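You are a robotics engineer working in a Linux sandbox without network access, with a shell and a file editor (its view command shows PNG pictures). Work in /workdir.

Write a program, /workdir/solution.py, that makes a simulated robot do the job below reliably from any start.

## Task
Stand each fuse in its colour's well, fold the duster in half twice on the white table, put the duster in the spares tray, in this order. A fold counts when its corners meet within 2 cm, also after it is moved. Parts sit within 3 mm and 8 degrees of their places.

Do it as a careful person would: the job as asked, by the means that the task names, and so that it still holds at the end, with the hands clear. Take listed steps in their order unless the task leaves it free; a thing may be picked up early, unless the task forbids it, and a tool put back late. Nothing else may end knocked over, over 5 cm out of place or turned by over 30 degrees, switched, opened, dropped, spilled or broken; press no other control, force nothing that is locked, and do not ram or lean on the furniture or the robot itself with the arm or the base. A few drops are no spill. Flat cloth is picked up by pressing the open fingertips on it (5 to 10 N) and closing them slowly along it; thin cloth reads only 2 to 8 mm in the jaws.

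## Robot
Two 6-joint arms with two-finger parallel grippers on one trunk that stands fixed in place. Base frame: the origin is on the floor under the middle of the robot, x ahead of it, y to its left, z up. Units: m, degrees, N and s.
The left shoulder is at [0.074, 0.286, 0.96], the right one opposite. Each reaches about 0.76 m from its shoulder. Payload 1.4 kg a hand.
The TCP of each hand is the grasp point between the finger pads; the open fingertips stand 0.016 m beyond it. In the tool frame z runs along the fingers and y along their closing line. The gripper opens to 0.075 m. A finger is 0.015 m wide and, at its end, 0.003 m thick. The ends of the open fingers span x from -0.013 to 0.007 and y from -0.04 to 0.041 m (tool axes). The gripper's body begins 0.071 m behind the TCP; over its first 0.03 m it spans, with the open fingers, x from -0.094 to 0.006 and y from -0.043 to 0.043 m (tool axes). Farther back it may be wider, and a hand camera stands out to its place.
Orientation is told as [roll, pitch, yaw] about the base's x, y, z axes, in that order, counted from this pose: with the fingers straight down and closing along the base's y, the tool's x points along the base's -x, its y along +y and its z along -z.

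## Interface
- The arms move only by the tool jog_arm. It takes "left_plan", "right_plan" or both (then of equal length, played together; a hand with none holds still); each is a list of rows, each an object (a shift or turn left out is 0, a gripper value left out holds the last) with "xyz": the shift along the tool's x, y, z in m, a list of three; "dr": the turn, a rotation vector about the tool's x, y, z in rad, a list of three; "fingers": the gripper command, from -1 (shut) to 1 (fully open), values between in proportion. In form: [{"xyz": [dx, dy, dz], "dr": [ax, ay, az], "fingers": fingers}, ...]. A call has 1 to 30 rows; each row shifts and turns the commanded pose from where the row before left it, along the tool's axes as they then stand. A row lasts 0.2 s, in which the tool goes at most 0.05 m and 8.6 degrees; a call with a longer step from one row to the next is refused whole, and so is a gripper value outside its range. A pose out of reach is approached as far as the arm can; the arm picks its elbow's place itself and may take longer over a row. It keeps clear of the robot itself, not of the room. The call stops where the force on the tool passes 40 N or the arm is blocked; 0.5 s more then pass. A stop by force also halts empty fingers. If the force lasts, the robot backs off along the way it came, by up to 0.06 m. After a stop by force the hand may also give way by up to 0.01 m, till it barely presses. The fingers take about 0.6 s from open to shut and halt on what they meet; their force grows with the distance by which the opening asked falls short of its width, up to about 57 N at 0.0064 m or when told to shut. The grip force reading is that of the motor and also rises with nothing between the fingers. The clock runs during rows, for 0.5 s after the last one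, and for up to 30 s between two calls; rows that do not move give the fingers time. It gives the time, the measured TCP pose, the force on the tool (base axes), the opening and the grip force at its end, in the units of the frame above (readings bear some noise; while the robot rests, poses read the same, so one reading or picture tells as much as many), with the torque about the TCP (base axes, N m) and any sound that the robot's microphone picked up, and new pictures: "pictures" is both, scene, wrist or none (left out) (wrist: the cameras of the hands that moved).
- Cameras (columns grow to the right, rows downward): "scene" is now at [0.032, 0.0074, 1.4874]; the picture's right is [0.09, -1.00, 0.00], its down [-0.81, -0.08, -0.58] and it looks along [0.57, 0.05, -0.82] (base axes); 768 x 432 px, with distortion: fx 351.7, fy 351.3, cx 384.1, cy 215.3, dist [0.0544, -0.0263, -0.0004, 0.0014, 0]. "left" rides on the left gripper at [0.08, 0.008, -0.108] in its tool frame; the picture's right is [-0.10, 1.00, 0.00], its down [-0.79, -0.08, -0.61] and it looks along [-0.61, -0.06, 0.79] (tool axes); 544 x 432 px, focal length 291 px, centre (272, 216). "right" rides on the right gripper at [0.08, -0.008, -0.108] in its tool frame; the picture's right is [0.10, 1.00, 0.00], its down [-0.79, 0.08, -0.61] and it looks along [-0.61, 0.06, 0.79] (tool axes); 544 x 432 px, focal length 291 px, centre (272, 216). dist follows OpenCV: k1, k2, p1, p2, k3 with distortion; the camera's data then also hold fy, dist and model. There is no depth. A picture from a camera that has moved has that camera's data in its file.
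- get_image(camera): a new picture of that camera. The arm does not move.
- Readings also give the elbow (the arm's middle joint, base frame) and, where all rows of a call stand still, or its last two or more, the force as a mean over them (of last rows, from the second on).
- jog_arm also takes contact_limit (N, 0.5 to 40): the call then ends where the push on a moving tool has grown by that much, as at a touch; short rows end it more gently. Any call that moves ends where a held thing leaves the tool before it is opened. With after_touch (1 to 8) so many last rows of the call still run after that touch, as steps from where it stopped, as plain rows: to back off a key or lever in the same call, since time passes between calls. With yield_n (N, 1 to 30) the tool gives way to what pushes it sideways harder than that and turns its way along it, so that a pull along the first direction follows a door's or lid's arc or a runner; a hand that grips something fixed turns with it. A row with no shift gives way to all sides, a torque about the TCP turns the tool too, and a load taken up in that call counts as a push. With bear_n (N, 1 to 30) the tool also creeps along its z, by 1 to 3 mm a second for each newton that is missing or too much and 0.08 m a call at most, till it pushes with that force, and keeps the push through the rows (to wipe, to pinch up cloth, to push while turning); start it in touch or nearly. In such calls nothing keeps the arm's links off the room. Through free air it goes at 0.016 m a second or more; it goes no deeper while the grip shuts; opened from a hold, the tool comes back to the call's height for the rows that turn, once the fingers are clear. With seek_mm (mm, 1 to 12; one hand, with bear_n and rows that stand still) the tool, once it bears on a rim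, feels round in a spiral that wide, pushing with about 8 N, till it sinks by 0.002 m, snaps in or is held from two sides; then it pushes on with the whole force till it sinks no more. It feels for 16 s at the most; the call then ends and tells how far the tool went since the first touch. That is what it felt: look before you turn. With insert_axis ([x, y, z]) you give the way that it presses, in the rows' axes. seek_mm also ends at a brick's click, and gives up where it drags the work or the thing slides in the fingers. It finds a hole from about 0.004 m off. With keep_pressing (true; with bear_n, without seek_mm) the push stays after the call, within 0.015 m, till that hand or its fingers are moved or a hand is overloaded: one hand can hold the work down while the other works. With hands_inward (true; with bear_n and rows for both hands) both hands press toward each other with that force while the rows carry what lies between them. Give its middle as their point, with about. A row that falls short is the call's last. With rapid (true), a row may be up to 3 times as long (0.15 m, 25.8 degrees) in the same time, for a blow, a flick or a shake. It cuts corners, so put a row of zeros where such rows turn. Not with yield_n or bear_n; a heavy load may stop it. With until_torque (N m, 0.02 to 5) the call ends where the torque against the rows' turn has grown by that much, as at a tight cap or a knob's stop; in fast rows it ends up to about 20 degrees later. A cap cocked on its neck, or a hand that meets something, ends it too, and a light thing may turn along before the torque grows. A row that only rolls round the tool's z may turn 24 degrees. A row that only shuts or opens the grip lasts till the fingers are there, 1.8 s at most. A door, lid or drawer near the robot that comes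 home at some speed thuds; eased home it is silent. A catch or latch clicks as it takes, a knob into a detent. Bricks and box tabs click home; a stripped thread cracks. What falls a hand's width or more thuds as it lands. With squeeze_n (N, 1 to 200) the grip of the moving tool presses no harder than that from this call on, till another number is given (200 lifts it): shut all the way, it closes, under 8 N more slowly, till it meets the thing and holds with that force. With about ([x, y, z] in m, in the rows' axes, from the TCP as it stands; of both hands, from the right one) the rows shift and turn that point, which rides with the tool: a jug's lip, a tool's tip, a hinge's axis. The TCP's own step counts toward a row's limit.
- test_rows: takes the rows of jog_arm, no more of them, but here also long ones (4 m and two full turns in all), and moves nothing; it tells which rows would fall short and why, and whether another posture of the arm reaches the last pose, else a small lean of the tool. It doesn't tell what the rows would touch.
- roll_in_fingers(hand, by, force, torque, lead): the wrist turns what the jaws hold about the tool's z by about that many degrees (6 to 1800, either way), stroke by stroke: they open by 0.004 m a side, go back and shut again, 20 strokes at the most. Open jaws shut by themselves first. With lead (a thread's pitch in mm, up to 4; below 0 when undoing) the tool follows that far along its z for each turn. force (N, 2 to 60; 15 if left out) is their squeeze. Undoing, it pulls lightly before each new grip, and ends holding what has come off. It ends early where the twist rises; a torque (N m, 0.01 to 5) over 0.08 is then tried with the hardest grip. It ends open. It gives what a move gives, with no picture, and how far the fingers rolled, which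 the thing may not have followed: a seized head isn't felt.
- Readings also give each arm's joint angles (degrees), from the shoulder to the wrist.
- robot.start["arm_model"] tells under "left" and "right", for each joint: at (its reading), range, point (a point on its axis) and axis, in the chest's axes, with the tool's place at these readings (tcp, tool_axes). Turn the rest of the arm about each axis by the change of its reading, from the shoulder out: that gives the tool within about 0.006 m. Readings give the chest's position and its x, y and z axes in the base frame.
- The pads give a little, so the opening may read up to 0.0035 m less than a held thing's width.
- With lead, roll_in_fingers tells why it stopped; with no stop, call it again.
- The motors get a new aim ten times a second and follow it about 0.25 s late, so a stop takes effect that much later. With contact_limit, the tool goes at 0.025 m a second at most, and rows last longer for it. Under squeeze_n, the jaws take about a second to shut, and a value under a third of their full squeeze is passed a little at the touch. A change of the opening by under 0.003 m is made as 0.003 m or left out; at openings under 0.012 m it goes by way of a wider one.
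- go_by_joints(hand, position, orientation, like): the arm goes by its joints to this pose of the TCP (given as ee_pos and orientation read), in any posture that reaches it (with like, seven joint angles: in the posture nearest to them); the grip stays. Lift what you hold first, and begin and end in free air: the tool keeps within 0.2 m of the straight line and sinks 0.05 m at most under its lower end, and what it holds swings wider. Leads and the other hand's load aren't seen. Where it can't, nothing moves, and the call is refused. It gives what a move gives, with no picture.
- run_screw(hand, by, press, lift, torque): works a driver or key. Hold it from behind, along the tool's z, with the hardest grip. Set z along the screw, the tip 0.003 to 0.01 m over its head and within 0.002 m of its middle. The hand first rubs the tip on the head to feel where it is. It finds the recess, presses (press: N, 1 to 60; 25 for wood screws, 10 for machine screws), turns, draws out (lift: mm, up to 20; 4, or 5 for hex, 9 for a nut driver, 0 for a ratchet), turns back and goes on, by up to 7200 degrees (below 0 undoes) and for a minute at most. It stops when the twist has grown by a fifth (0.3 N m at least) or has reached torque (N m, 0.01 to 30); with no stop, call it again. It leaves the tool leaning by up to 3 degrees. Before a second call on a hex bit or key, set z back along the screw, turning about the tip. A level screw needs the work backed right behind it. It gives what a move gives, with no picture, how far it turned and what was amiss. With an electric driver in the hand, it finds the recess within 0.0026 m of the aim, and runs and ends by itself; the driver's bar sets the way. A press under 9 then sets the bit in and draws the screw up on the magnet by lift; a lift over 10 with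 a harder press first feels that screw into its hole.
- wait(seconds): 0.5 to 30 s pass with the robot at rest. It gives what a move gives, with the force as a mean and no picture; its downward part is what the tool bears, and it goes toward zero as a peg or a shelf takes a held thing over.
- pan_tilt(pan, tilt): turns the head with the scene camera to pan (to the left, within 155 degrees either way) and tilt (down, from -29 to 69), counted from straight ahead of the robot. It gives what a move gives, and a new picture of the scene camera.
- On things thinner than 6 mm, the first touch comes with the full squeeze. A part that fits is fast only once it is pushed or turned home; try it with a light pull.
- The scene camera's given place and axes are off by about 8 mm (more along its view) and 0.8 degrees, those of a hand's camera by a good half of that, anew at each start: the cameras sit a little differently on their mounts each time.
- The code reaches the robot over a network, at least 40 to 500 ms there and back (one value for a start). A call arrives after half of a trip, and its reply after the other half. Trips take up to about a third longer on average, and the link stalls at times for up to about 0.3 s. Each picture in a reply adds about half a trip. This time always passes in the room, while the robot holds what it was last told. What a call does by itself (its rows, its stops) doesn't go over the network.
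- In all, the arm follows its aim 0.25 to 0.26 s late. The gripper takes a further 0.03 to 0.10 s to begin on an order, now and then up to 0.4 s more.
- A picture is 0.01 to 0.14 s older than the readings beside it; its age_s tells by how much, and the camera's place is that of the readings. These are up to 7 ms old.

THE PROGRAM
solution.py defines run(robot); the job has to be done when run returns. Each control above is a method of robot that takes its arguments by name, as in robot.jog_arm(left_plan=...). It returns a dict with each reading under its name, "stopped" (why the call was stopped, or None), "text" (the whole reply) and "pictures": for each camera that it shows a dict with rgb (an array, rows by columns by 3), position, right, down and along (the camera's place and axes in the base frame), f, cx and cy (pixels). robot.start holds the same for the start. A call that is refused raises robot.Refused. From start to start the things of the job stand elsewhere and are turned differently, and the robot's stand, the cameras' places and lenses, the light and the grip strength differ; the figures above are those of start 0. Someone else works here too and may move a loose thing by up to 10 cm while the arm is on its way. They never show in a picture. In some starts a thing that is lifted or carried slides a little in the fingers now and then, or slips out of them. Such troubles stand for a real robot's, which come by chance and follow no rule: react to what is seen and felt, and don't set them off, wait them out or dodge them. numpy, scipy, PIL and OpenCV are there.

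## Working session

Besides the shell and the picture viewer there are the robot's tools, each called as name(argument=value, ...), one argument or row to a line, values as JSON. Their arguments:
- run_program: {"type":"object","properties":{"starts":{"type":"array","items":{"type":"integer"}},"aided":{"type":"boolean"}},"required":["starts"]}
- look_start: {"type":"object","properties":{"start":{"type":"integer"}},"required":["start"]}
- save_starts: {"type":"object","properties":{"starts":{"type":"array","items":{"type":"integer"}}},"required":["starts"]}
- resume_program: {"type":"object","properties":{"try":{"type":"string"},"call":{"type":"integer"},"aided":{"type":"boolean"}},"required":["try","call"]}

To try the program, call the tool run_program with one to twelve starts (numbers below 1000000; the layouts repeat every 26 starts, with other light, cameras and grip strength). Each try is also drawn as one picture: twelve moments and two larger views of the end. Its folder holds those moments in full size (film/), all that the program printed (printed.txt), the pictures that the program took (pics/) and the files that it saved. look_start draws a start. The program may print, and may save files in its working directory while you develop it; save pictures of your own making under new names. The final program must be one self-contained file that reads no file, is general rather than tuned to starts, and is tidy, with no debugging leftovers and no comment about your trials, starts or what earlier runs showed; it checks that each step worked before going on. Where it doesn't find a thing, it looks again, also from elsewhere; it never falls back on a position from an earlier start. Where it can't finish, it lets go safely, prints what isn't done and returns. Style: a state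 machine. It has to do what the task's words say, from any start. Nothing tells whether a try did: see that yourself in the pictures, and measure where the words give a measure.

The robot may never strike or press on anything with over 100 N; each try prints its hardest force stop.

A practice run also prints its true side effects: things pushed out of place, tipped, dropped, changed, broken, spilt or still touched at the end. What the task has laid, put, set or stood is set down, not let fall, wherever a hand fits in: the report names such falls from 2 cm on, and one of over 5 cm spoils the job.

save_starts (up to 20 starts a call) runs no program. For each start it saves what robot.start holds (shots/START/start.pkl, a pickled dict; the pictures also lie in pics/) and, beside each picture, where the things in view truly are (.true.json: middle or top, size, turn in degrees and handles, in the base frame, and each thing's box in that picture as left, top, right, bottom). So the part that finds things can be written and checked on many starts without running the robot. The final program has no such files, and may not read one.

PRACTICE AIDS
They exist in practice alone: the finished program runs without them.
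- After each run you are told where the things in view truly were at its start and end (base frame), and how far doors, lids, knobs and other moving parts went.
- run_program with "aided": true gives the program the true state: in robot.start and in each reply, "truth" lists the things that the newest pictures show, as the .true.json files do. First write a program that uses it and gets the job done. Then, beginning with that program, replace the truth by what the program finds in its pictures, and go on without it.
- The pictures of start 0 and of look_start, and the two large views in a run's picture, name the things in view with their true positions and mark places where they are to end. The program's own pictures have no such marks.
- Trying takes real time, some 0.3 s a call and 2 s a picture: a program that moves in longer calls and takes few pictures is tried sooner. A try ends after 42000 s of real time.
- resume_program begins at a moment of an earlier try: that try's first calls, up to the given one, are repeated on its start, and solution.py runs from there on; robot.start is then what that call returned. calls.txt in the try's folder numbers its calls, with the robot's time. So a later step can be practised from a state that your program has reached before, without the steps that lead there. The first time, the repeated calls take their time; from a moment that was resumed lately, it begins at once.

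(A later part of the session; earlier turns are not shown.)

```bash
cd /workdir && cat src/e_job.py
```

```text
# ------------------------------------------------------------------------------------- the job

# Views of the wells for calibrating: yaw, lean to the left, distance, slant.
RING_VIEWS = {'right': ((0, 0, 0.28, 17), (55, 0, 0.24, 17), (95, 0, 0.25, 17), (-55, 0, 0.24, 17),
                        (0, 16, 0.24, 17), (0, -16, 0.24, 17)),
              'left': ((-60, 0, 0.42, 24), (-110, 0, 0.34, 24), (-70, 0, 0.30, 20), (-15, 0, 0.34, 24))}
# Where to look for a fuse, from the middle well: ahead, to the left.
SEARCH_PLACES = ((-0.09, 0), (-0.09, -0.14), (0.03, -0.14), (0.02, 0), (-0.09, 0.16), (0.05, 0.22), (0.16, 0), (-0.05, 0.36))
FUSE_OPENING = 0.042
EDGE_PINCH = {'left': 0.045, 'right': 0.034}
EDGE_INSET = {'left': 0.022, 'right': 0.014}
FIRST_SHIFT, SLACK, ARC = 0.01, 0.004, 0.014
CREASE_PINCH, CREASE_INSET = 0.045, 0.022
RAISE, ENTRY, HOLD = (-0.002, 0.034), (0.068, 0.029, 55), (0.02, 0.025, 28)
LANDING, LAND_SPAN, LAND_LEFT, SLIP = (0.039, -0.031), 0.106, -0.044, 110
TWO_LAYERS, FOUR_LAYERS, SQUARE_PIN = 0.00205, 0.0032, (0.075, 0.115)
HALF_PIN = 0.11, -0.085
SCOOP_SLOPE, SQUARE_WAY = 18, ((0.165, -0.022), (0.165, 0.032), (0.09, 0.036))
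LAND_Z, LAND_POSE = {'left': 0.028, 'right': 0.02}, (-8, 38, 85)


def fuse_hold(fuse, axes):
    """The TCP for gripping a fuse: as deep as its well lets the fingers go, or the ground."""
    hold = fuse.middle + 0.0085 * UP if fuse.lies else fuse.top - 0.017 * UP
    return hold + axes @ [0.004, 0.0, 0.001]


class Job:
    """The state machine. Each state is a method that does a step and returns the next state."""

    def __init__(self, robot):
        self.rig, self.tries = Rig(robot), collections.Counter()
        self.tray = None
        self.loose, self.seated = {}, set()
        self.fuse = self.grasp = self.held = None
        self.bench = self.place = self.duster = self.corners = self.pinches = None
        self.felt, self.folds, self.span, self.insets = {}, 0, None, None
        self.to_do = ['stand the fuses in their wells', 'fold the duster twice',
                      'put the duster in the tray']

    def run(self, state):
        while state:
            try:
                state = state()
            except (Trouble, self.rig.robot.Refused) as trouble:
                print('Stopped:', trouble)
                state = None if state == self.give_up else self.give_up
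        print('Not done: ' + '; '.join(self.to_do) if self.to_do else 'The job is done.')

    def attempt(self, what, limit):
        self.tries[what] += 1
        if self.tries[what] > limit:
            raise Trouble(f'could not {what}')
        return self.tries[what]

    def level(self, height):
        return self.tray.table + height

    def park(self, hands=HANDS):
        """Take hands out of the head's view, but not beyond the ends of the table."""
        right = self.tray.origin[1] - 0.15 if self.tray else -0.38
        places = {'left': np.array([0.27, 0.46, 0.96]), 'right': np.array([0.27, max(right, -0.48), 0.96])}
        away = {hand: (places[hand], tool(0)) for hand in hands
                if np.linalg.norm(self.rig.pose(hand)[0] - places[hand]) > 0.03}
        if away:
            self.rig.travel(away, self.level(0.14) if self.tray else 0.94)

    def turn_head(self, attempt):
        """Look another way, differently at each attempt."""
        pan, tilt = self.rig.robot.start['head pan, tilt']
        self.rig.robot.pan_tilt(pan=pan + (-20, 10, -8)[attempt % 3],
                                tilt=min(tilt + (4, -6)[attempt % 2], 68))

    def give_up(self):
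        """Set down what the hands hold, let go and draw back."""
        for hand in HANDS:
            if self.tray and 0.001 < self.rig.opening(hand) < 0.025:
                position, axes = self.rig.pose(hand)
                self.rig.move({hand: [(at_level(position, self.level(0.02)), axes)]}, contact_limit=4)
            self.rig.grip([hand], FUSE_OPENING)
        self.park()

    # -------------------------------------------------------------------------- calibration

    def find_tray(self):
        attempt = self.attempt('find the tray', 6)
        self.tray = None
        self.park()
        self.rig.grip(HANDS, FULL_OPENING)
        if attempt > 1:
            self.turn_head(attempt)
        view = self.rig.picture('scene')
        self.tray = tray_from_rings(view, find_rings(view))
        return self.calibrate if self.tray else self.find_tray

    def calibrate(self):
        rig, shots, tips, whole = self.rig, [], {}, None
        scene = rig.picture('scene')
        for hand in ('right', 'left'):
            for yaw, lean, distance, slant in RING_VIEWS[hand]:
                pose = viewpoint(hand, self.tray.origin, tool(yaw, lean, 90), distance,
                                 self.level(0.13), slant)
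                if pose:
                    rig.travel({hand: pose}, self.level(0.13))
                    view = rig.picture(hand)
                    rings = find_rings(view, self.tray)
                    shots.append((hand, view, *rig.reading(hand), rings))
                    if len(rings) == len(COLOURS):
                        whole = whole or tray_from_rings(view, rings)
            bare = self.tray.point(-0.02, 0.27 + 0.05 * (hand == 'left'), 0.14)
            rig.travel({hand: within_reach(hand, bare, tool(self.tray.yaw))}, self.level(0.13))
            view, (position, axes) = rig.picture(hand), rig.reading(hand)
            self.park([hand])
            ground = np.max([view.rgb] + [shot[1].rgb for shot in shots if shot[0] == hand], 0)
            pixels = fingertip_pixels(ground, view.project(position + OPEN_APEXES @ axes.T))
            if pixels is not None:
                tips[hand] = view, position, axes, pixels
        if whole is None or len(tips) < 2:
            return self.find_tray
        models, head_errors, tray, misfit = calibrate(
            [shot for shot in shots if shot[4]], tips, (scene, find_rings(scene, whole)), whole)
        note('calibrated', misfit, [len(shot[4]) for shot in shots], tray.origin, tray.yaw)
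        if misfit > 2:
            return self.find_tray
        rig.models, rig.head_errors, self.tray = models, head_errors, tray
        return self.survey_fuses

    # -------------------------------------------------------------------------------- fuses

    def seat(self, colour):
        """A fuse as it stands in its well."""
        well = self.tray.well(colour)
        return Fuse(colour, at_level(well, self.level(WELL_FLOOR + FUSE_LENGTH / 2)), UP, well[2])

    def is_seated(self, view, colour):
        seat = self.seat(colour)
        seen = seat.fitted(view, 0.003 * np.eye(3)[:2], reaches=(3, 2))
        hole = view.sample(self.tray.well(colour) + circle(0.5 * WELL_RADIUS, 8)[0])
        if colour_name(hole):
            note('seated?', colour, colour_name(hole), seen.support(view), gap(seen.middle, seat.middle))
        return (colour_name(hole) == colour and seen.support(view) > 0.2
                and gap(seen.middle, seat.middle) < 0.005)

    def note_fuses(self, view, middle, half, wanted=COLOURS, fallen=False):
        """Take note of the fuses round about a place that stand on the table, and, if asked, of
        those that have fallen over or onto the tray; tells their colours."""
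        kinds = [(find, height, ground) for ground in (0, WELL_TOP)
                 for find, height in ((standing_fuses, FUSE_LENGTH), (lying_fuses, FUSE_RADIUS))]
        seen = [(support, fuse) for find, height, ground in (kinds if fallen else kinds[:1])
                for support, fuse in find(view, at_level(middle, self.level(ground + height)), half)
                if support > 0.38 and fuse.colour in set(wanted) - self.seated
                and self.tray.ground(fuse.middle) == ground and self.tray.over_table(fuse.middle)]
        note('  fuses', [(s, f.colour, f.lies, f.middle) for s, f in seen] if fallen else '')
        found = {fuse.colour: fuse for _, fuse in sorted(seen, key=lambda entry: entry[0])}
        self.loose.update(found)
        return set(found)

    def missing(self):
        return set(COLOURS) - self.seated - set(self.loose)

    def survey_fuses(self):
        """See from the head which fuses are in their wells and where the others are."""
        self.park()
        view = self.rig.look('scene')
        self.tray = locate_tray(view, self.tray) or self.tray
        self.seated = {colour for colour in COLOURS if self.is_seated(view, colour)}
        self.note_fuses(view, self.tray.point(0, 0.05), 0.36)
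        note('survey', self.seated, {c: f.middle for c, f in self.loose.items()})
        return self.search_fuses if self.missing() else self.choose_fuse

    def search_fuses(self):
        """Look for the fuses that the head doesn't see with the right hand's camera."""
        attempt = self.attempt('find all the fuses', 14)
        for depth, left in SEARCH_PLACES:
            target = self.tray.point(depth, left)
            poses = [viewpoint('right', target, tool(yaw), 0.28, self.level(0.13), 20)
                     for yaw in np.roll((0, 45, -45, 80), 1 - attempt)]
            if any(poses) and self.missing():
                self.rig.travel({'right': next(filter(None, poses))}, self.level(0.13))
                view = self.rig.look('right')
                self.seated |= {colour for colour in self.missing() if self.is_seated(view, colour)}
                self.note_fuses(view, target, 0.25, self.missing(), fallen=True)
        if set(self.loose) - self.seated or not self.missing():
            return self.choose_fuse
        self.turn_head(attempt)
        return self.survey_fuses

    def obstacles(self, colour):
        """The middles of the fuses other than this one."""
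        others = [fuse for c, fuse in self.loose.items() if c != colour]
        return np.array([fuse.middle for fuse in others + [self.seat(c) for c in self.seated]]
                        ).reshape(-1, 3)

    def plan_grasp(self, fuse):
        """The cost, and the tool axes for picking a fuse up and for standing it in its well."""
        others = self.obstacles(fuse.colour)
        yaws = wrapped(heading(fuse.axis) + np.array([0, 180])) if fuse.lies else range(-90, 121, 10)

        def cost(fuse, yaw, lean, opening):
            axes = tool(yaw, lean)
            position = fuse_hold(fuse, axes)
            if not (reachable('right', position, axes) and reachable('right', position + 0.06 * UP, axes)):
                return np.inf
            ahead, aside = Frame(fuse.middle, yaw).local(others)
            room = np.hypot(np.maximum(np.abs(ahead - 0.008) - 0.02, 0),
                            np.maximum(np.abs(aside) - opening / 2 - 0.012, 0)) - FUSE_RADIUS
            return 6000 * max(0, 0.012 - room.min(initial=1)) + 0.1 * abs(yaw - 10)

        best = np.inf, None, None
        for lean in range(-20, 33, 4):
            picks = {yaw: cost(fuse, yaw, lean, FUSE_OPENING) for yaw in yaws}
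            puts = {yaw: cost(self.seat(fuse.colour), yaw, lean, 0.034) + 0.2 * abs(yaw - self.tray.yaw)
                    for yaw in range(-60, 91, 10)}
            pick, put = min(picks, key=picks.get), min(puts, key=puts.get)
            total = picks[pick] + puts[put] + max(lean, -2 * lean)
            if total < best[0]:
                best = total, tool(pick, lean), tool(put, lean)
        return best

    def choose_fuse(self):
        self.loose = {colour: fuse for colour, fuse in self.loose.items() if colour not in self.seated}
        if not self.loose:
            self.to_do.remove('stand the fuses in their wells')
            return self.choose_places
        costs = {colour: self.plan_grasp(fuse)[0] + 200 * self.tray.clearance(fuse.middle)
                 + 40 * self.tries[f'pick up the {colour} fuse'] for colour, fuse in self.loose.items()}
        self.fuse = self.loose[min(costs, key=costs.get)]
        return self.approach_fuse

    def approach_fuse(self):
        """Hover over the fuse and see it from close by, till it is where the hand goes down."""
        rig, colour = self.rig, self.fuse.colour
        self.attempt(f'pick up the {colour} fuse', 10)
        cost, *self.grasp = self.plan_grasp(self.fuse)
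        if cost == np.inf:
            raise Trouble(f'the {colour} fuse is out of reach')
        hover = fuse_hold(self.fuse, self.grasp[0]) + (0.08 if self.fuse.lies else 0.06) * UP, self.grasp[0]
        rig.travel({'right': hover}, self.level(0.11), opening=FUSE_OPENING)
        view = rig.look('right')
        del self.loose[colour]
        if not (colour in self.note_fuses(view, self.fuse.middle, 0.13)
                or self.note_fuses(view, self.fuse.middle, 0.13, [colour], fallen=True)):
            return self.search_fuses
        moved, self.fuse = gap(self.fuse.middle, self.loose[colour].middle), self.loose[colour]
        note('fuse', colour, self.fuse.middle, 'moved', moved)
        return self.approach_fuse if moved > 0.012 else self.grasp_fuse

    def grasp_fuse(self):
        rig, axes = self.rig, self.grasp[0]
        position = fuse_hold(self.fuse, axes)
        rig.arrive({'right': (position + 0.04 * UP, axes)})
        if rig.move({'right': [(position, axes)]}, step=0.01, onward=True, contact_limit=8):
            rig.jog({'right': [{'fingers': fingers(2 * FUSE_RADIUS + 0.005)}, {'fingers': -1}]})
            if self.holds_fuse():
                position, axes = rig.pose('right')
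                note('grasped', (self.fuse.top - position) @ axes, rig.opening('right'))
                self.held = Fuse(self.fuse.colour, (self.fuse.middle - position) @ axes * [1, 0, 1],
                                 self.fuse.axis @ axes * [1, 0, 1])
                return self.stand_fuse if self.fuse.lies else self.carry_fuse
        return self.withdraw

    def holds_fuse(self):
        return (abs(self.rig.opening('right') - 2 * FUSE_RADIUS + 0.001) < 0.004
                and self.rig.reply['right_gripper_force'] > 20)

    def withdraw(self):
        """Open the fingers and rise straight up, clear of the fuses."""
        self.rig.grip(['right'], 0.034 if self.rig.opening('right') < 0.03 else FUSE_OPENING)
        position, axes = self.rig.pose('right')
        self.rig.move({'right': [(at_level(position, max(position[2] + 0.05, self.level(0.1))), axes)]},
                      step=0.015)
        del self.loose[self.fuse.colour]
        return self.survey_fuses

    def stand_fuse(self):
        """Lay a fallen fuse down where there is room, take it slantwise, and turn it upright."""
        def room(spot):
            swept = np.linspace(spot.point(-0.11, 0), spot.point(0.11, 0), 9)
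            return np.linalg.norm(flat(swept[:, None] - things), axis=2).min(initial=self.tray.clearance(swept).min())

        def poses(spot):
            laid = turn(np.radians(spot.yaw + 90 - heading(self.grasp[0][:, 1])) * UP) @ self.grasp[0]
            hold = (0.0075 * UP - 0.022 * toward(spot.yaw)) @ tool(spot.yaw, 40)
            stages = (FUSE_RADIUS, 40), (0.04, 40), (0.04, 0), (0.04, -50), (FUSE_LENGTH / 2, -50)
            return [(spot.point(0, 0, FUSE_RADIUS) - laid @ self.held.middle, laid)] + [
                (spot.point(0, 0, height) + tool(spot.yaw, lean) @ hold, tool(spot.yaw, lean))
                for height, lean in stages]

        rig = self.rig
        things = np.vstack([self.obstacles(self.fuse.colour), Outline(rig.look('scene'), self.tray.point(0.1, 0.5)).rim])
        spots = [Frame(self.tray.point(depth, left), yaw) for depth, left, yaw in itertools.product(
            np.arange(-0.07, 0.15, 0.04), (0.21, 0.25, 0.29), range(-90, 151, 20))]
        way = next((way for way in map(poses, sorted(spots, key=room, reverse=True))
                    if all(reachable('right', *pose) for pose in way)), None)
        if way is None:
            raise Trouble(f'there is no room to stand the {self.fuse.colour} fuse up')
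        note('  stand at', self.tray.local(way[0][0]), heading(way[0][1][:, 1]) - 90)
        rig.travel({'right': (way[0][0] + 0.015 * UP, way[0][1])}, self.level(0.09), step=0.02)
        rig.move({'right': way[:1]}, step=0.008)
        rig.grip(['right'], 0.034)
        rig.move({'right': [(way[1][0] + 0.004 * UP, way[1][1])]}, step=0.008)
        rig.move({'right': way[1:2]})
        rig.grip(['right'], 0)
        note('  regrasped', rig.opening('right'), 1e3 * (rig.pose('right')[0] - way[1][0]), peek(self, ['right', 'scene']))
        if self.holds_fuse():
            rig.move({'right': way[2:5]}, step=0.012)
            rig.move({'right': way[5:]}, step=0.006)
            note('  stood', 1e3 * (rig.pose('right')[0] - way[5][0]), peek(self, ['right', 'scene']))
        return self.withdraw

    def in_hand(self):
        """The held fuse, in the base frame."""
        position, axes = self.rig.pose('right')
        return Fuse(self.held.colour, position + axes @ self.held.middle, axes @ self.held.axis)

    def upright_at(self, foot, axes):
        """The pose, near these axes, that holds the fuse upright with its foot at a point."""
        axes = turn(np.cross(axes @ self.held.axis, UP)) @ axes
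        return foot - axes @ self.held.foot, axes

    def carry_fuse(self):
        """Take the fuse to its well: low where the way is free, else over the other fuses."""
        start, well = self.fuse.foot, self.tray.well(self.fuse.colour)
        others = self.obstacles(self.fuse.colour)

        def free(way):
            points = np.concatenate([np.linspace(a, b, 20) for a, b in zip(way, way[1:])])
            return np.linalg.norm(flat(points[:, None] - others), axis=2).min(initial=1) > 0.038

        ways = [[start, well]] + [[start, well - depth * toward(self.tray.yaw), well]
                                  for depth in (0.05, 0.09, -0.05)]
        way = next(filter(free, ways), None)
        points = np.concatenate([np.linspace(a, b, 2 + int(gap(a, b) / 0.012))[1:]
                                 for a, b in itertools.pairwise([start] + (way or ways[0]))])
        depth, _ = self.tray.local(points)
        ground = np.where(depth > 0.01, TRAY_HEIGHT, WELL_TOP)
        ground = np.clip(ground + 0.02 - self.tray.clearance(points), 0, ground) if way else FUSE_LENGTH + 0.004
        points[:, 2] = self.level(ground + 0.012)
        rotation = turn_between(*self.grasp)
        route = [within_reach('right', *self.upright_at(point, turn(share * rotation) @ self.grasp[0]))
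                 for point, share in zip(points, np.linspace(0, 1, len(points)))]
        route.append(self.upright_at(well + 0.012 * UP, self.grasp[1]))
        self.rig.move({'right': route}, step=0.02)
        return self.aim_fuse if self.holds_fuse() else self.withdraw

    def aim_fuse(self):
        """See how the fuse sits in the fingers, and where its well is."""
        self.attempt(f'get the {self.fuse.colour} fuse into its well', 12)
        view, expected = self.rig.look('right'), self.in_hand()
        position, axes = self.rig.pose('right')
        seen = held_fuse(view, expected, axes)
        note('in hand', seen.support(view), (seen.foot - expected.foot) @ axes,
             np.degrees(np.cross(expected.axis, seen.axis)) @ axes)
        if seen.support(view) > 0.3:
            self.held = Fuse(seen.colour, (seen.middle - position) @ axes, seen.axis @ axes)
        sunk = self.level(WELL_TOP) - self.in_hand().foot[2]
        if sunk > 0:
            self.rig.shift('right', (sunk + 0.012) * UP, step=0.01)
            return self.aim_fuse if self.holds_fuse() else self.withdraw
        tray = locate_tray(view, self.tray)
        if tray is None:
            self.rig.shift('right', 0.06 * UP)
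            tray = locate_tray(self.rig.look('scene'), self.tray)
            if tray is None:
                return self.aim_fuse
        moved, self.tray = gap(tray.well(seen.colour), self.tray.well(seen.colour)), tray
        note('tray moved', moved)
        if moved < 0.012:
            return self.insert_fuse
        self.fuse = self.in_hand()
        self.grasp[0] = self.rig.pose('right')[1]
        return self.carry_fuse

    def insert_fuse(self):
        rig, colour = self.rig, self.fuse.colour
        well = self.tray.well(colour)
        floor = at_level(well, self.level(WELL_FLOOR))
        rig.arrive({'right': self.upright_at(well + 0.004 * UP, self.grasp[1])}, 0.0007, 4)
        rig.move({'right': [self.upright_at(floor - 0.003 * UP, self.grasp[1])]}, step=0.006, onward=True)
        note('  lowered', 1e3 * (self.in_hand().foot - floor), rig.reply['right_wrist_force'])
        if not self.holds_fuse():
            return self.withdraw
        if self.in_hand().foot[2] > floor[2] + 0.008:
            rig.jog({'right': [{}, {}]}, bear_n=8, seek_mm=5, insert_axis=(-self.held.axis).tolist())
            note('  sought', 1e3 * (self.in_hand().foot - floor), rig.reply['right_wrist_force'], np.degrees(self.in_hand().axis[:2]))
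        astray = gap(self.in_hand().foot, floor) > 0.007
        if not astray and 0.003 < self.in_hand().foot[2] - floor[2] < 0.013:
            rig.move({'right': [self.upright_at(floor - 0.016 * UP, self.grasp[1])]}, step=0.006,
                     onward=True)
            note('  pushed', 1e3 * (self.in_hand().foot - floor), rig.reply['right_wrist_force'])
        if astray or self.in_hand().foot[2] > floor[2] + 0.008:
            rig.move({'right': [self.upright_at(well + 0.012 * UP, self.grasp[1])]}, step=0.012,
                     onward=True)
            return self.aim_fuse
        rig.move({'right': [rig.pose('right')]}, step=0.006, onward=True)
        return self.withdraw
```

```bash
cd /workdir && cat src/f_cloth_job.py
```

```text
    # ------------------------------------------------------------------------ handling cloth

    def holds_cloth(self, hands=HANDS):
        return all(0.0006 < self.rig.opening(hand) < 0.016 for hand in hands)

    def close_look(self, hand, guess, height=0.0, play=0):
        """A corner of the duster as a hand's own camera places it, or None."""
        guess = Corner(at_level(guess.tip, self.felt[hand] + height), guess.bearing)
        corner = Outline(self.rig.look(hand), guess.tip, 0.12, 0.001).square_corner(guess, play)
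        note('  corner', hand, corner and (np.round(1e3 * corner.tip, 1), np.round(1e3 * (corner.tip - guess.tip)), corner.bearing - guess.bearing, corner.plainness))
        return corner

    def hover(self, pinches, height=0.06):
        self.rig.travel({hand: within_reach(hand, *tips_at(*pinch.spot(Pinch.OPENING, height)))
                         for hand, pinch in pinches.items()},
                        self.level(height + 0.04), opening=Pinch.OPENING)

    def approach(self, corners, plan, height=0.0):
        """Hover over corners and see them from close by; gives the pinches planned for them."""
        self.hover({hand: plan(hand, corner) for hand, corner in corners.items()})
        seen = {hand: self.close_look(hand, corner, height, 18) for hand, corner in corners.items()}
        return {hand: plan(hand, seen[hand]) for hand in seen} if all(seen.values()) else None

    def pinch_up(self, pinches):
        """Press the open fingertips down and close them slowly; tells whether they hold cloth."""
        rig = self.rig
        rises = rig.press({hand: pinch.spot(Pinch.OPENING) for hand, pinch in pinches.items()},
                          Pinch.FORCE)
        if rises is None:
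            return False
        for hand, pinch in pinches.items():
            pinch.pin = pinch.pin + rises[hand] * UP
            self.felt[hand] = pinch.pin[2] - pinch.thickness
        widths = np.linspace(Pinch.OPENING, 0.015, 8)[1:]
        rig.move({hand: [pressing(hand, *pinch.spot(width), Pinch.FORCE) for width in [*widths, 0.004]]
                  for hand, pinch in pinches.items()}, opening=[*widths, 0], onward=True)
        for hand in pinches:
            if rig.opening(hand) > 0.009 or rig.reply[hand + '_gripper_force'] < 30:
                rig.grip([hand], 0)
        note('   closed', {h: (round(1e3 * rig.opening(h), 1), p.lean, np.round(1e3 * (rig.fingertips(h) - p.pin)))
                           for h, p in pinches.items()})
        return self.holds_cloth(pinches)

    def lead(self, spots, **options):
        """Lead each hand's fingertips through its spots (point, axes), as near as they reach."""
        return self.rig.move({hand: [within_reach(hand, *tips_at(*spot)) for spot in way]
                              for hand, way in spots.items()}, **options)

    def sweep(self, path, yaws, step, **options):
        """Lead both hands abreast over the bench: path gives depth, half their span and height."""
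        self.lead({hand: [(self.bench.point(depth, side * half, height), tool(yaws[hand]))
                          for depth, half, height in path] for hand, side in SIDE.items()}, step=step, **options)

    def let_go(self, hands=HANDS, opening=0.06):
        """Open the fingers and lift them off the cloth."""
        rig = self.rig
        rig.grip(hands, opening)
        self.lead({hand: [(rig.fingertips(hand) + rise * UP, rig.pose(hand)[1]) for rise in (0.002, 0.06)]
                   for hand in hands}, step=0.012, onward=True)

    def drop_step(self):
        """Lower whatever cloth is held onto the table and let go, to begin anew from how it lies."""
        rig = self.rig
        low = {hand: [(at_level(rig.fingertips(hand), self.level(0.03)), rig.pose(hand)[1])]
               for hand in HANDS if self.holds_cloth([hand])}
        if low:
            self.lead(low, step=0.02)
        self.let_go()
        return self.survey_duster

    # -------------------------------------------------------------------------------- duster

    def choose_places(self):
        """Choose the bench (the middle of the near edge of the spread duster), and the place for
        the second fold (the near right corner of the strip): both near, but well on the table."""
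        def on_table(point):
            return self.tray.over_table(point, 0.02)

        benches = [Frame([x, y, self.tray.table], yaw) for x, y, yaw in itertools.product(
            np.arange(0.3, 0.45, 0.005), np.arange(0.18, 0.3, 0.01), range(2, 16, 2))]
        self.bench = min((bench for bench in benches if on_table(bench.point(-0.01, -0.19)) and on_table(bench.point(-0.01, 0.19)) and min(
            self.tray.clearance(bench.point(depth, -0.19)) for depth in (0, 0.18, 0.3)) > 0.05),
            key=lambda bench: bench.origin @ [1, 0.5, 0] + 0.001 * bench.yaw, default=None)
        places = [Frame([x, y, self.tray.table], 15) for x, y in itertools.product(
            np.arange(0.385, 0.45, 0.005), np.arange(0.08, 0.15, 0.005))]
        self.place = next((place for place in places if self.tray.clearance(place.origin) > 0.2
                           and on_table(place.origin) and on_table(place.point(0, DUSTER_SIDE))), None)
        if not (self.bench and self.place):
            raise Trouble('there is no room within reach to fold the duster')
        note('bench', self.bench.origin, self.bench.yaw, self.place.origin)
        self.felt = dict.fromkeys(HANDS, self.tray.table)
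        return self.survey_duster

    def survey_duster(self):
        """See from the head how the duster lies, and so whether the last step has worked."""
        self.park(['left'])
        self.park()
        view = self.rig.look('scene')
        outline = Outline(view, self.bench.point(0.2, -0.1), 0.6)
        if outline.area < 0.008:
            self.turn_head(self.attempt('find the duster', 5))
            return self.survey_duster
        self.duster, depth, width = outline.box(self.place.yaw)
        whole = abs(outline.area / (depth * width) - 1) < 0.08
        note('survey', self.duster.origin, self.duster.yaw, 'size', depth, width, outline.area / (depth * width))
        self.corners = {hand: outline.farthest(self.duster.yaw + 135 * SIDE[hand]) for hand in HANDS}
        halved = [abs(size - DUSTER_SIDE / 2) < 0.035 for size in (depth, width)]
        long = abs(gap(*[corner.tip for corner in self.corners.values()]) - DUSTER_SIDE) < 0.025
        if self.folds == 2 and whole and all(halved):
            over_tray = Outline(view, self.tray.point(TRAY_BAY, 0.2, TRAY_HEIGHT), 0.5)
            note('   in tray', [1e3 * np.array([v.min(), v.max()]) for v in self.tray.local(over_tray.rim)])
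            inside = self.tray.clearance(over_tray.rim).max() < 0.01
            return self.finish if inside else self.place_square
        if self.folds and whole and halved[0] and long:
            return self.place_strip
        self.folds = 0
        if depth > 0.28 and long:
            return self.pinch_edge
        self.corners = dict(zip(HANDS, sorted(outline.corners()[:2], key=lambda c: -c.tip[1])))
        return self.pinch_heap

    def pinch_heap(self):
        """Take the two corners that lie plainest."""
        def plan(hand, corner):
            ahead = heading(corner.tip - ARM_BASE[hand])
            return Pinch(hand, corner.inside(0.024), ahead + wrapped(corner.bearing - ahead, 90), 0)

        self.attempt('spread the duster', 6)
        if len(self.corners) < 2:
            raise Trouble('no two corners of the duster lie free')
        self.pinches = self.approach(self.corners, plan)
        return self.spread if self.pinches and self.pinch_up(self.pinches) else self.drop_step

    def spread(self):
        """Let the duster hang from its corners, and lay it down away from the robot."""
        yaws, halfway = {}, {}
        for hand, pinch in self.pinches.items():
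            swing = wrapped(self.bench.yaw + 45 * SIDE[hand] - self.corners[hand].bearing)
            yaws[hand] = np.clip(pinch.yaw + swing, -110, 125)
            halfway[hand] = (pinch.yaw + yaws[hand]) / 2
        self.lead({hand: [pinch.spot(0, 0.025)] for hand, pinch in self.pinches.items()},
                  step=0.012, onward=True)
        self.sweep([(0.16, 0.13, 0.16)], halfway, 0.03)
        if not self.holds_cloth():
            return self.drop_step
        self.sweep([(0.12, 0.15, 0.3), (0.06, 0.16, 0.39), (0, 0.16, 0.39)], yaws, 0.03)
        self.sweep(np.r_[np.linspace((0.01, 0.162, 0.35), (0.3, 0.162, 0.08), 7), [(0.32, 0.162, 0.03)]],
                   yaws, 0.022)
        self.let_go()
        return self.survey_duster

    def pinch_edge(self):
        """Take the near corners of the spread duster."""
        def plan(hand, corner):
            return Pinch(hand, corner.inside(EDGE_PINCH[hand]), corner.bearing - 90 * SIDE[hand], SIDE[hand])

        self.attempt('make the first fold', 6)
        self.insets = dict(EDGE_INSET)
        self.pinches = self.approach(self.corners, plan)
        return self.lift_edge if self.pinches and self.pinch_up(self.pinches) else self.drop_step

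    def lift_edge(self):
        yaws = {hand: self.bench.yaw + 45 * SIDE[hand] for hand in HANDS}
        self.lead({hand: [(pinch.pin + 0.025 * UP, tool(pinch.yaw, pinch.lean))]
                   for hand, pinch in self.pinches.items()}, step=0.012, onward=True)
        if not self.holds_cloth():
            return self.drop_step
        self.sweep([(0.03, 0.16, 0.15)], yaws, 0.03)
        return self.lay_half

    def lay_half(self):
        """Let the duster hang, and lay its lower half down with the free edge toward the robot."""
        yaws = {hand: self.bench.yaw + 45 * SIDE[hand] for hand in HANDS}
        self.attempt('lay the duster out', 12)
        self.sweep([(0, 0.166, 0.3), (-0.06, 0.169, 0.405)], yaws, 0.03)
        self.sweep(np.r_[[(-0.04, 0.169, 0.38)], np.linspace((0.05, 0.169, 0.328), (0.27, 0.169, 0.11), 6)],
                   yaws, 0.022, onward=True)
        self.sweep([(0.27, 0.186, 0.11)], yaws, 0.006, onward=True)
        self.span = gap(*[self.rig.fingertips(hand) for hand in HANDS])
        self.sweep([(0.27, self.span / 2 - 0.005, 0.11)], yaws, 0.008, onward=True)
        note('taut', round(1e3 * self.span))
        return self.fold_back if self.holds_cloth() else self.drop_step

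    def fold_back(self):
        """The first fold: bring the held corners back onto the free ones."""
        def spots(corners, *stages):
            """Each stage: how far round the crease (degrees), and how much slack the cloth has."""
            ways = {}
            for hand, corner in corners.items():
                crease = Frame(Frame(at_level(corner.tip, self.felt[hand]), yaw).point(
                    DUSTER_SIDE / 2, -FIRST_SHIFT - SIDE[hand] * ((DUSTER_SIDE - self.span) / 2 + SLACK)), yaw)
                radius = DUSTER_SIDE / 2 - self.insets[hand]
                ways[hand] = [(crease.point(*(radius - slack) * toward(angle)[[0, 2, 1]]),
                               tool(yaw + 45 * SIDE[hand])) for angle, slack in stages]
            return ways

        outline = Outline(self.rig.look('scene'), self.bench.point(0.1, 0), 0.35)
        if outline.area < 0.03:
            return self.drop_step
        left, right = (outline.farthest(self.bench.yaw + 135 * SIDE[hand]).tip for hand in HANDS)
        yaw, middle = heading(left - right) - 90, (left + right) / 2
        depth, along = Frame(middle, yaw).local(outline.rim)
        crooked = np.ptp(depth[(depth < 0.06) & (np.abs(along) < 0.165)])
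        note('laid', middle, yaw, gap(left, right), crooked)
        if abs(gap(left, right) - DUSTER_SIDE) > 0.035 or gap(middle, self.bench.origin) > 0.16:
            return self.drop_step
        if crooked > 0.014 and self.tries['lay the duster out'] % 4:
            return self.lay_half
        free = {hand: Corner(Frame(middle, yaw).point(0, side * DUSTER_SIDE / 2), yaw + 135 * side)
                for hand, side in SIDE.items()}
        self.lead(spots(free, (88, ARC + 0.017), (107, ARC + 0.006), (124, ARC)), step=0.016)
        seen = {}
        for stage in (150, 0.018), (159, 0.015), (146, 0.036):
            self.lead(spots(free, stage), step=0.014)
            seen = {hand: seen.get(hand) or self.close_look(hand, free[hand]) for hand in HANDS}
            if all(seen.values()):
                break
        free = {hand: seen[hand] or free[hand] for hand in HANDS}
        self.set_down(spots(free, (167, 0.006), (172, 0.005)))
        self.duster = Frame(free['right'].tip, yaw)
        return self.check_crease

    def check_crease(self):
        """See whether the crease runs through the middle; if not, fold again with more or less play."""
        yaw, misses = self.duster.yaw, {}
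        points = {hand: Frame(at_level(self.rig.fingertips(hand), self.felt[hand] + LAYER), yaw).point(0.09, -0.03 * side)
                  for hand, side in SIDE.items()}
        for hand, point in points.items():
            depth = Outline(self.rig.look(hand), point, 0.16, 0.001).across(point, yaw)
            note('   crease', hand, depth)
            if depth and abs(depth - DUSTER_SIDE / 2) > 0.0115:
                misses[hand] = depth - DUSTER_SIDE / 2
        point = at_level(0.8 * points['left'] + 0.2 * points['right'], self.level(LAYER))
        depth = Outline(self.rig.look('scene'), point, 0.2).across(point, yaw)
        note('   crease', 'scene', depth)
        if depth and depth < DUSTER_SIDE / 2 - 0.001:
            misses['left'] = depth - DUSTER_SIDE / 2
        if misses and self.tries['lay the duster out'] % 4:
            for hand, miss in misses.items():
                self.insets[hand] -= 0.008 * np.sign(miss)
            return self.lay_half
        self.let_go(opening=FULL_OPENING)
        self.folds = 1
        return self.survey_duster

    def set_down(self, spots):
        """Lead the held cloth through its spots, and to the last of them with care."""
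        self.lead({hand: way[:-1] for hand, way in spots.items()}, step=0.012, onward=True)
        self.rig.arrive({hand: within_reach(hand, *tips_at(*way[-1])) for hand, way in spots.items()},
                        passes=2)
        note('   aimed', {h: np.round(1e3 * self.rig.fingertips(h), 1) for h in spots}, peek(self, spots if self.folds else []))

    def place_strip(self):
        """Slide the strip, under a fingertip at each end, to where both hands reach its right end."""
        def plan(hand, corner):
            return Pinch(hand, corner.inside(0.05), corner.bearing - 90 * SIDE[hand], 0, 2)

        rig = self.rig
        self.attempt('make the second fold', 6)
        starts = self.approach(self.corners, plan, LAYER)
        if not starts:
            return self.survey_duster
        span, strokes = gap(starts['left'].pin, starts['right'].pin), {}
        for hand, pinch in starts.items():
            start = pinch.pin + 0.03 * toward(pinch.yaw - 45 * SIDE[hand])
            end = at_level(self.place.point(0.065, 0.036 + span * (hand == 'left')), start[2])
            yaw = heading(start + end - 2 * ARM_BASE[hand])
            strokes[hand] = start, end, tool(yaw, max(Pinch(hand, point, yaw, 0).lean for point in (start, end)) + 6 * (hand == 'right'))
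        rig.travel({hand: tips_at(start + 0.04 * UP, axes) for hand, (start, _, axes) in strokes.items()},
                   self.level(0.04), opening=0)
        rises = rig.press({hand: (start, axes) for hand, (start, _, axes) in strokes.items()}, 4)
        if rises is None:
            return self.drop_step
        rig.move({hand: [pressing(hand, end + rises[hand] * UP, axes, 4)] for hand, (_, end, axes) in strokes.items()},
                 step=0.008, onward=True)
        self.let_go(opening=0)
        return self.raise_end

    def scoop(self, way):
        """Slide the right hand's lower fingertip along the table, through spots (point, axes), and
        close on the cloth that has come to lie on it; tells whether there is any."""
        rig, wide = self.rig, 0.048
        rig.travel({'right': tips_at(*jaws(*way[0], wide, 0.04))}, self.level(0.07), opening=wide)
        rises = rig.press({'right': jaws(*way[0], wide, 0)}, 1)
        if rises is None:
            return False
        for spot in way[1:]:
            rig.move({'right': [pressing('right', *jaws(*spot, wide, rises['right']), 1)]}, step=0.006, onward=True)
            note('   slid', np.round(1e3 * (rig.fingertips('right') - jaws(*spot, wide, rises['right'])[0])), far_tip(self, jaws))
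        rig.move({'right': [tips_at(*jaws(*way[-1], width, rises['right'] + 0.003)) for width in (0.032, 0.02, 0.012)]},
                 opening=[0.03, 0.014, 0], onward=True)
        rig.grip(['right'], 0)
        note('   closed', {'right': (round(1e3 * rig.opening('right'), 1), 0)}, peek(self, ['right', 'scene'][:3 - self.folds]), in_tool(self))
        return self.holds_cloth(['right'])

    def raise_end(self):
        """Pinch the strip's right end at its crease in the left hand, and raise it a little."""
        def plan(hand, corner):
            pin = Frame(corner.tip, corner.bearing + 45).point(-CREASE_INSET, CREASE_PINCH)
            pinch = Pinch(hand, at_level(pin, self.felt[hand]), corner.bearing + 45, -1, 2)
            pinch.lean += 6
            return pinch

        place = self.place
        self.lead({'left': [(place.point(0.1, 0.3, 0.1), tool(place.yaw)), (place.point(0.19, 0.25, 0.08), tool(place.yaw))],
                   'right': [(place.point(0.02, 0, 0.11), sidelong(place.yaw + 40, 60, -70)),
                             (place.point(-0.005, -0.025, 0.07), sidelong(place.yaw + ENTRY[2], 35, -90))]})
        self.pinches = self.approach({'left': Corner(place.point(0.18, 0), place.yaw - 45)}, plan, 3 * LAYER)
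        corner = self.close_look('right', Corner(place.origin, place.yaw - 135), 2 * LAYER)
        if not (corner and self.pinches and self.pinch_up(self.pinches)):
            return self.drop_step
        self.duster = Frame(at_level(corner.tip, self.felt['right']), place.yaw)
        pinch = self.pinches['left']
        self.lead({'left': [(Frame(pinch.pin, place.yaw).point(share * RAISE[0], 0, share * RAISE[1]), stance(place.yaw, pinch.lean, share * 30))
                            for share in (0.4, 1)]}, step=0.012, onward=True)
        return self.take_corners

    def take_corners(self):
        """Run a finger of the right hand under the raised end to its two corners, and take them."""
        end = self.duster
        corner = self.close_look('right', Corner(end.point(0.015, 0.003), end.yaw - 135), 2 * LAYER, 12)
        drawn = np.clip(end.local(corner.tip)[0], 0.008, 0.045) if corner else 0.018
        note('   end', end.point(drawn, -0.008), far_tip(self, None, None), drawn)
        entry = end.local(self.rig.fingertips('left'))[0] - ENTRY[0]
        way = (entry, -0.023, ENTRY[2]), (entry, *ENTRY[1:]), (drawn + HOLD[0], *HOLD[1:])
        held = self.scoop([(end.point(depth, left), sidelong(end.yaw + by, 28, -90)) for depth, left, by in way])
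        return self.fold_over if held and self.rig.opening('right') > TWO_LAYERS else self.drop_step

    def fold_over(self):
        """The second fold: lift the right end, which draws the strip along, and turn it over."""
        def spots(origins, *stages):
            """Each stage: how far left and up, and the right hand's bearing, slope and roll."""
            return {hand: [(Frame(origins[hand], yaw).point(0, left, height),
                            stance(yaw - 26, 0, 50) if hand == 'left' else sidelong(yaw + right[0], *right[1:]))
                           for left, height, right in stages] for hand in HANDS}

        def landings():
            return {'right': at_level(end.point(*LANDING), self.felt['right'] + LAND_Z['right']),
                    'left': at_level(end.point(LANDING[0] + LAND_SPAN, LAND_LEFT), self.felt['left'] + LAND_Z['left'])}

        yaw = self.place.yaw
        grips = {hand: at_level(self.rig.fingertips(hand), self.felt[hand]) for hand in HANDS}
        self.lead(spots(grips, (-0.02, 0.05, (HOLD[2], 32, -75)), (-0.145, 0.085, (15, 35, -45)),
                        (-0.195, 0.13, (5, 35, -20)), (-0.225, 0.15, (0, 35, -10))), step=0.014, onward=True)
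        outline = Outline(self.rig.look('scene'), self.place.point(0.1, 0, 0.003), 0.25)
        if outline.area < 0.012 or not self.holds_cloth():
            return self.drop_step
        end = outline.left_end(yaw)
        yaw = end.yaw
        note('   stack', end.origin, yaw, end.local(self.rig.fingertips('right')), in_tool(self))
        end = Frame(end.point(np.clip(end.local(self.rig.fingertips('right'))[0] - LANDING[0], -0.014, -0.002), 0), yaw)
        self.lead(spots(landings(), (-0.12, 0.12, (-4, 38, 30)), (-0.055, 0.075, (-6, 38, 60))), step=0.014, onward=True)
        point = at_level(end.point(0.04, -0.04), self.felt['right'] + 2 * LAYER)
        near = Outline(self.rig.look('right'), point, 0.12, 0.001).border(point, yaw + 180)
        note('   near', None if near is None else end.local(near), peek(self, ['scene']))
        if near is not None:
            end = Frame(end.point(np.clip(end.local(near)[0], -0.015, 0.015), 0), yaw)
        self.set_down(spots(landings(), (-0.03, 0.045, (-6, 38, 60)), (-0.006, 0.014, LAND_POSE), (0, 0, LAND_POSE)))
        note('   landed', in_tool(self))
        self.slip_out('left', yaw + 90, 0.026)
        pin = Pinch('left', at_level(end.point(*HALF_PIN), self.felt['left']), yaw - 55, 0, 4)
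        self.lead({'left': [pin.spot(Pinch.OPENING, 0.07)]}, step=0.02, opening=Pinch.OPENING)
        self.rig.move({'left': [pressing('left', *pin.spot(Pinch.OPENING), 4)]}, step=0.01)
        note('   alone', peek(self, ['left']), in_tool(self), np.round(1e3 * (self.rig.fingertips('left') - pin.pin)))
        self.slip_out('right', yaw + SLIP, 0.016, np.radians(20) * UP)
        self.let_go(['left'], Pinch.OPENING)
        self.folds = 2
        return self.survey_duster

    def slip_out(self, hand, bearing, opening, swing=np.zeros(3), climb=0.15):
        """Open a hand a little, and draw its lower finger out from under the cloth."""
        rig = self.rig
        tips, axes = rig.fingertips(hand), rig.pose(hand)[1]
        rig.grip([hand], opening)
        self.lead({hand: [(tips + by * toward(bearing) + rise * UP, turn(by / 0.055 * swing) @ axes)
                          for by, rise in ((0.025, 0.015 * climb), (0.042, 0.045 * climb), (0.055, 0.06))]},
                  step=0.008, onward=True)
        note('   released', peek(self, [hand]))

    def place_square(self):
        """Slide the folded duster into line with the bay, under the left fingertips, which stay on it."""
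        rig, tray = self.rig, self.tray
        self.attempt('put the duster in the tray', 5)
        goal = Frame(tray.point(TRAY_BAY - 0.11, TRAY_HALF_WIDTH + 0.18), tray.yaw)
        start, end = (Pinch('left', at_level(frame.point(*SQUARE_PIN), self.felt['left']), frame.yaw - 30, 0, 4)
                      for frame in (self.duster, goal))
        start.lean = end.lean = max(start.lean, end.lean) + 4
        self.hover({'left': start}, 0.03)
        rises = rig.press({'left': start.spot(Pinch.OPENING)}, 4)
        if rises is None:
            return self.drop_step
        rig.move({'left': [pressing('left', *end.spot(Pinch.OPENING, rises['left']), 4)]}, step=0.012, onward=True)
        self.duster = goal
        return self.take_square

    def take_square(self):
        """Take the folded duster by its right edge, which is the second crease."""
        rig, lookout = self.rig, self.duster.point(-0.005, -0.025, 0.07)
        rig.travel({'right': tips_at(lookout, self.from_the_right([lookout], 35))}, self.level(0.12), opening=0)
        corner = self.close_look('right', Corner(self.duster.origin, self.duster.yaw - 135), 3 * LAYER, 6)
        if not corner:
            return self.drop_step
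        square = Frame(at_level(corner.tip, self.felt['right']), (corner.bearing + 135 + self.duster.yaw) / 2)
        way = [square.point(*spot) for spot in SQUARE_WAY]
        axes = self.from_the_right([point + rise * UP for point in way for rise in (0.02, 0.07)], SCOOP_SLOPE)
        self.scoop([(point, axes) for point in way])
        if rig.opening('right') > 0.007:
            lower = jaws(rig.fingertips('right'), -axes, rig.opening('right'), 0)[0]
            steep = self.from_the_right([lower + 0.01 * UP], 38)
            rig.move({'right': [tips_at(*jaws(lower, *stage, 0)) for stage in ((axes, 0.02), (steep, 0.02), (steep, 0.008))]},
                     step=0.004, opening=[0.02, 0.02, 0])
            rig.grip(['right'], 0)
            note('   closed', {'right': (round(1e3 * rig.opening('right'), 1), 0)}, peek(self, ['right']), in_tool(self))
        if not FOUR_LAYERS < rig.opening('right') < 0.016:
            self.slip_out('right', heading(axes @ WRIST_IN_TOOL), 0.02)
            return self.take_square if self.attempt('take up the folded duster', 8) % 3 else self.drop_step
        self.let_go(['left'], Pinch.OPENING)
        self.park(['left'])
        return self.stow

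    def from_the_right(self, points, slope):
        """Upright-closing axes that point as far to the left as lets the right hand reach points."""
        for by in range(60, 0, -5):
            axes = sidelong(self.tray.yaw + by, slope, -90)
            if all(reachable('right', *tips_at(point, axes), elbow=30) for point in points):
                break
        note('   by', by)
        return axes

    def stow(self):
        """Draw the duster along the table, over the tray's rim and into its bay."""
        def point(left, height):
            along = np.interp(left, (0.15, first), (TRAY_BAY, depth))
            return at_level(self.tray.point(along, left), self.felt['right'] + height)

        depth, first = self.tray.local(self.rig.fingertips('right'))
        way = [point(*stage) for stage in ((first - 0.02, 0.03), (0.17, 0.065), (0.1, 0.065), (0, 0.05), (-0.035, 0.04))]
        axes = self.from_the_right(way + [point(-0.08, 0.026)], 38)
        self.lead({'right': [(stage, axes) for stage in way]}, step=0.01, onward=True)
        outline = Outline(self.rig.look('scene'), self.tray.point(TRAY_BAY, 0, 0.02), 0.3)
        if not self.holds_cloth(['right']) or outline.area < 0.008:
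            return self.drop_step
        tips, (depths, lefts) = self.tray.local(self.rig.fingertips('right')), self.tray.local(outline.rim)
        end = self.tray.point(tips[0] + np.clip(TRAY_BAY - (depths.min() + depths.max()) / 2, -0.03, 0.03),
                              np.clip(tips[1] + 0.094 - lefts.max(), -0.085, -0.045))
        note('   last', tips, self.tray.local(end), outline.box(self.tray.yaw)[0].yaw - self.tray.yaw)
        self.set_down({'right': [(at_level(end, self.felt['right'] + height), axes) for height in (0.034, 0.026)]})
        back = heading(axes @ WRIST_IN_TOOL)
        self.slip_out('right', back, 0.02, np.radians(24) * toward(back - 90), 0.5)
        return self.survey_duster

    def finish(self):
        self.to_do.clear()
```

```bash
cd /workdir && cat src/d_cloth_vision.py; cat dev/w1.py dev/w2.py; cat src/z_main.py
```

```text
# ------------------------------------------------------------------------------------ the duster

class Corner:
    """A square corner of the duster's outline: its tip, the way that it points, and how plain it is."""

    def __init__(self, tip, bearing, plainness=1.0):
        self.tip, self.bearing, self.plainness = np.asarray(tip, float), float(bearing), plainness

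    def inside(self, depth):
        return self.tip - depth * toward(self.bearing)


class Outline:
    """The duster as one picture shows it, laid onto a level plane."""

    def __init__(self, view, middle, half=0.45, cell=0.0015):
        self.plan = Plan(middle, half, cell)
        self.rgb, self.seen = view.sample(self.plan.points), view.shows(self.plan.points, 2)
        red, green, blue = np.moveaxis(view.rgb.astype(np.float32), 2, 0)
        orange = ndimage.binary_dilation(colour_masks(view.rgb)['orange'] & (blue < 0.7 * red))
        warmth = view.sample(self.plan.points, (red - blue) * orange) * self.seen
        plain = cv2.dilate(warmth, np.ones((7, 7), np.uint8))
        labels, count = ndimage.label((warmth > 0.5 * plain) & (warmth > 25))
        sizes = np.bincount(labels.ravel(), warmth.ravel() ** 2, minlength=2)[1:]
        self.mask = ndimage.binary_fill_holes(labels == 1 + sizes.argmax())
        self.area = self.mask.sum() * cell ** 2
        rims = cv2.findContours(self.mask.astype(np.uint8), cv2.RETR_EXTERNAL, cv2.CHAIN_APPROX_NONE)[0]
        cells = rims[0][:, 0] if rims else np.zeros((0, 2), int)
        self.rim = self.plan.point(cells)
        self.edge = self.rim[ndimage.binary_erosion(self.seen, iterations=3)[cells[:, 1], cells[:, 0]]]

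    def corners(self, side=0.03):
        """The places where two straight edges of this length meet squarely, the plainest first."""
        count, found = int(side / self.plan.cell), []
        if len(self.rim) < 6 * count:
            return found
        before, after = np.roll(self.rim, count, 0) - self.rim, np.roll(self.rim, -count, 0) - self.rim
        bend = np.arctan2(np.cross(before, after)[:, 2], (before * after).sum(1)) % (2 * np.pi)
        for index in np.nonzero((bend == ndimage.minimum_filter1d(bend, count, mode='wrap'))
                                & (bend < 2.2))[0]:
            lines = []
            for way in (-1, 1):
                points = self.rim[(index + way * np.arange(3, count + 1)) % len(self.rim), :2]
                _, spread, axes = np.linalg.svd(points - points.mean(0), full_matrices=False)
                along = axes[0] * np.sign(axes[0] @ (points[-1] - points[0]))
                lines.append((points.mean(0), along, spread[1] / np.sqrt(len(points))))
            (first, one, rough), (second, other, rougher) = lines
            angle = np.degrees(np.arccos(np.clip(one @ other, -1, 1)))
            if abs(angle - 90) < 35:
                tip = first + one * np.linalg.solve(np.array([one, -other]).T, second - first)[0]
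                tip = at_level(tip, self.rim[0, 2])
                misfit = np.array([(angle - 90) / 20, rough / 0.0012, rougher / 0.0012,
                                   gap(tip, self.rim[index]) / 0.006])
                found.append(Corner(tip, heading(-one - other), np.exp(-0.5 * misfit @ misfit)))
        return sorted(found, key=lambda corner: -corner.plainness)

    def square_corner(self, guess, play=0):
        """The corner near a guess and turned from it by no more than play (degrees), or None."""
        fits = [self.fitted(Corner(guess.tip, guess.bearing + by)) for by in range(-play, play + 1, 3)]
        return max(filter(None, fits), default=None,
                   key=lambda corner: corner.plainness - 0.005 * abs(corner.bearing - guess.bearing))

    def fitted(self, guess, reach=0.045):
        """The corner near a guess, as its two edges place it, even if its tip is bent; or None."""
        rim = self.edge[np.linalg.norm(flat(self.edge - guess.tip), axis=1) < reach]
        if len(rim) < 20:
            return None
        tip = rim[np.argmax(rim @ toward(guess.bearing))]
        normals, scatters, lengths = (toward(guess.bearing + 45), toward(guess.bearing - 45)), [], []
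        for _ in range(2):
            for normal, along in (normals, normals[::-1]):
                out, back = (self.edge - tip) @ normal, (tip - self.edge) @ along
                edge = out[(back > 0.008) & (back < 0.032) & (np.abs(out) < 0.014)]
                if len(edge) < 0.012 / self.plan.cell:
                    return None
                shift = np.median(edge)
                tip = tip + shift * normal
                scatters.append(np.median(np.abs(edge - shift)))
                lengths.append(np.exp(-((out - shift)[(back > 0) & (back < 0.07)] / 0.003) ** 2).sum())
        plainness = sum(lengths[2:]) * self.plan.cell / 0.14
        return Corner(tip, guess.bearing, plainness) if max(scatters[2:]) < 0.003 else None

    def farthest(self, bearing):
        return Corner(self.rim[np.argmax(self.rim @ toward(bearing))], bearing)

    def border(self, point, bearing):
        """Where the cloth ends, going from a point on it along a bearing; None if that isn't seen."""
        way = Frame(point, bearing)
        depth, left = way.local(self.edge)
        ahead = depth[(np.abs(left) < 0.015) & (depth > 0)]
        return way.point(np.median(ahead), 0) if len(ahead) else None

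    def across(self, point, bearing):
        """How long the cloth is along a bearing, through a point on it; None if that isn't seen."""
        ends = [self.border(point, bearing + by) for by in (0, 180)]
        return None if any(end is None for end in ends) else gap(*ends)

    def left_end(self, yaw):
        """The near left corner of a strip that is turned near to a yaw, as its edges place it."""
        tip = Frame(self.farthest(yaw + 135).tip, yaw)
        points = [self.border(tip.point(depth, left), yaw + by) for depth, left, by in (
            (0.045, -0.04, 90), (0.15, -0.04, 90), (0.04, -0.11, 180), (0.04, -0.03, 180))]
        if any(point is None for point in points):
            return tip
        yaw = (heading(points[1] - points[0]) + heading(points[3] - points[2]) - 90) / 2
        end = Frame((points[0] + points[1]) / 2, yaw)
        return Frame(end.point(end.local(points[3])[0], 0), yaw)

    def box(self, yaw):
        """The rectangle that fits, turned near to a yaw: its near right corner, depth and width."""
        yaw += wrapped(cv2.minAreaRect(self.rim[:, :2].astype(np.float32))[2] - yaw, 90)
        middle = Frame(self.plan.points[self.mask].mean(0), yaw)
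        local = middle.local(self.rim)
        (near, far), (right, left) = [
            [np.median(out[(way * out > 0) & (np.abs(along) <= 0.7 * np.abs(along).max())])
             for way in (-1, 1)] for out, along in (local, local[::-1])]
        return Frame(middle.point(near, right), yaw), far - near, left - right


def jaws(point, axes, opening, rise):
    """The point between the fingertips, and their axes, where the lower one is over a point."""
    return point + axes[:, 1] * (opening + 0.0046) / 2 + rise * UP, axes


class Pinch:
    """A way of taking flat cloth: one fingertip pins it down while the outer one sweeps in to it.

    outer is 1 for the finger on the hand's left, -1 for the other, and 0 if both are to sweep."""
    OPENING, FORCE = 0.052, 7

    def __init__(self, hand, pin, yaw, outer, layers=1):
        self.thickness = layers * PRESSED_LAYER
        self.pin, self.yaw, self.outer = pin + self.thickness * UP, yaw, outer
        for self.lean in range(0, 51, 2):
            spots = self.spot(self.OPENING), self.spot(self.OPENING, 0.025), self.spot(0.02)
            if all(reachable(hand, *tips_at(*spot), elbow=30) for spot in spots):
                break

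    def spot(self, opening, rise=0.0):
        """The point between the fingertips, and axes tilted to keep the outer one on the table."""
        span = opening + 0.0046
        tilt = min(np.degrees((self.thickness + 0.00125) / span) - 1, 11)
        axes = stance(self.yaw, self.lean, self.outer * tilt)
        return self.pin + self.outer * axes[:, 1] * span / 2 + rise * UP, axes


def survey_fuses(self): return self.choose_places
Job.survey_fuses = survey_fuses
def pinch_heap(self, old=Job.pinch_heap): return old(self) if self.tries['spread the duster'] < 3 and not self.tries['make the second fold'] else None
Job.pinch_heap = pinch_heap
def place_strip(self, old=Job.place_strip): return old(self) if self.tries['make the second fold'] < 2 else None
Job.place_strip = place_strip
def place_square(self, old=Job.place_square): return old(self) if self.tries['put the duster in the tray'] < 2 and self.tray.clearance(self.duster.origin) > 0 else None
Job.place_square = place_square
TABLE = [dict()]
def drop_step(self, old=Job.drop_step): return old(self) if self.folds < 2 else None
Job.drop_step = drop_step
def pinch_heap(self, old=Job.pinch_heap): return old(self) if self.tries['spread the duster'] < 3 and not self.tries['make the second fold'] else None
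Job.pinch_heap = pinch_heap
def place_strip(self, old=Job.place_strip): return old(self) if self.tries['make the second fold'] < 2 else None
Job.place_strip = place_strip
def place_square(self, old=Job.place_square): return old(self) if self.tries['put the duster in the tray'] < 2 and self.tray.clearance(self.duster.origin) > 0 else None
Job.place_square = place_square
TABLE = [dict()]
def drop_step(self, old=Job.drop_step): return old(self) if self.folds < 2 else None
Job.drop_step = drop_step


def run(robot):
    job = Job(robot)
    job.run(job.find_tray)
```

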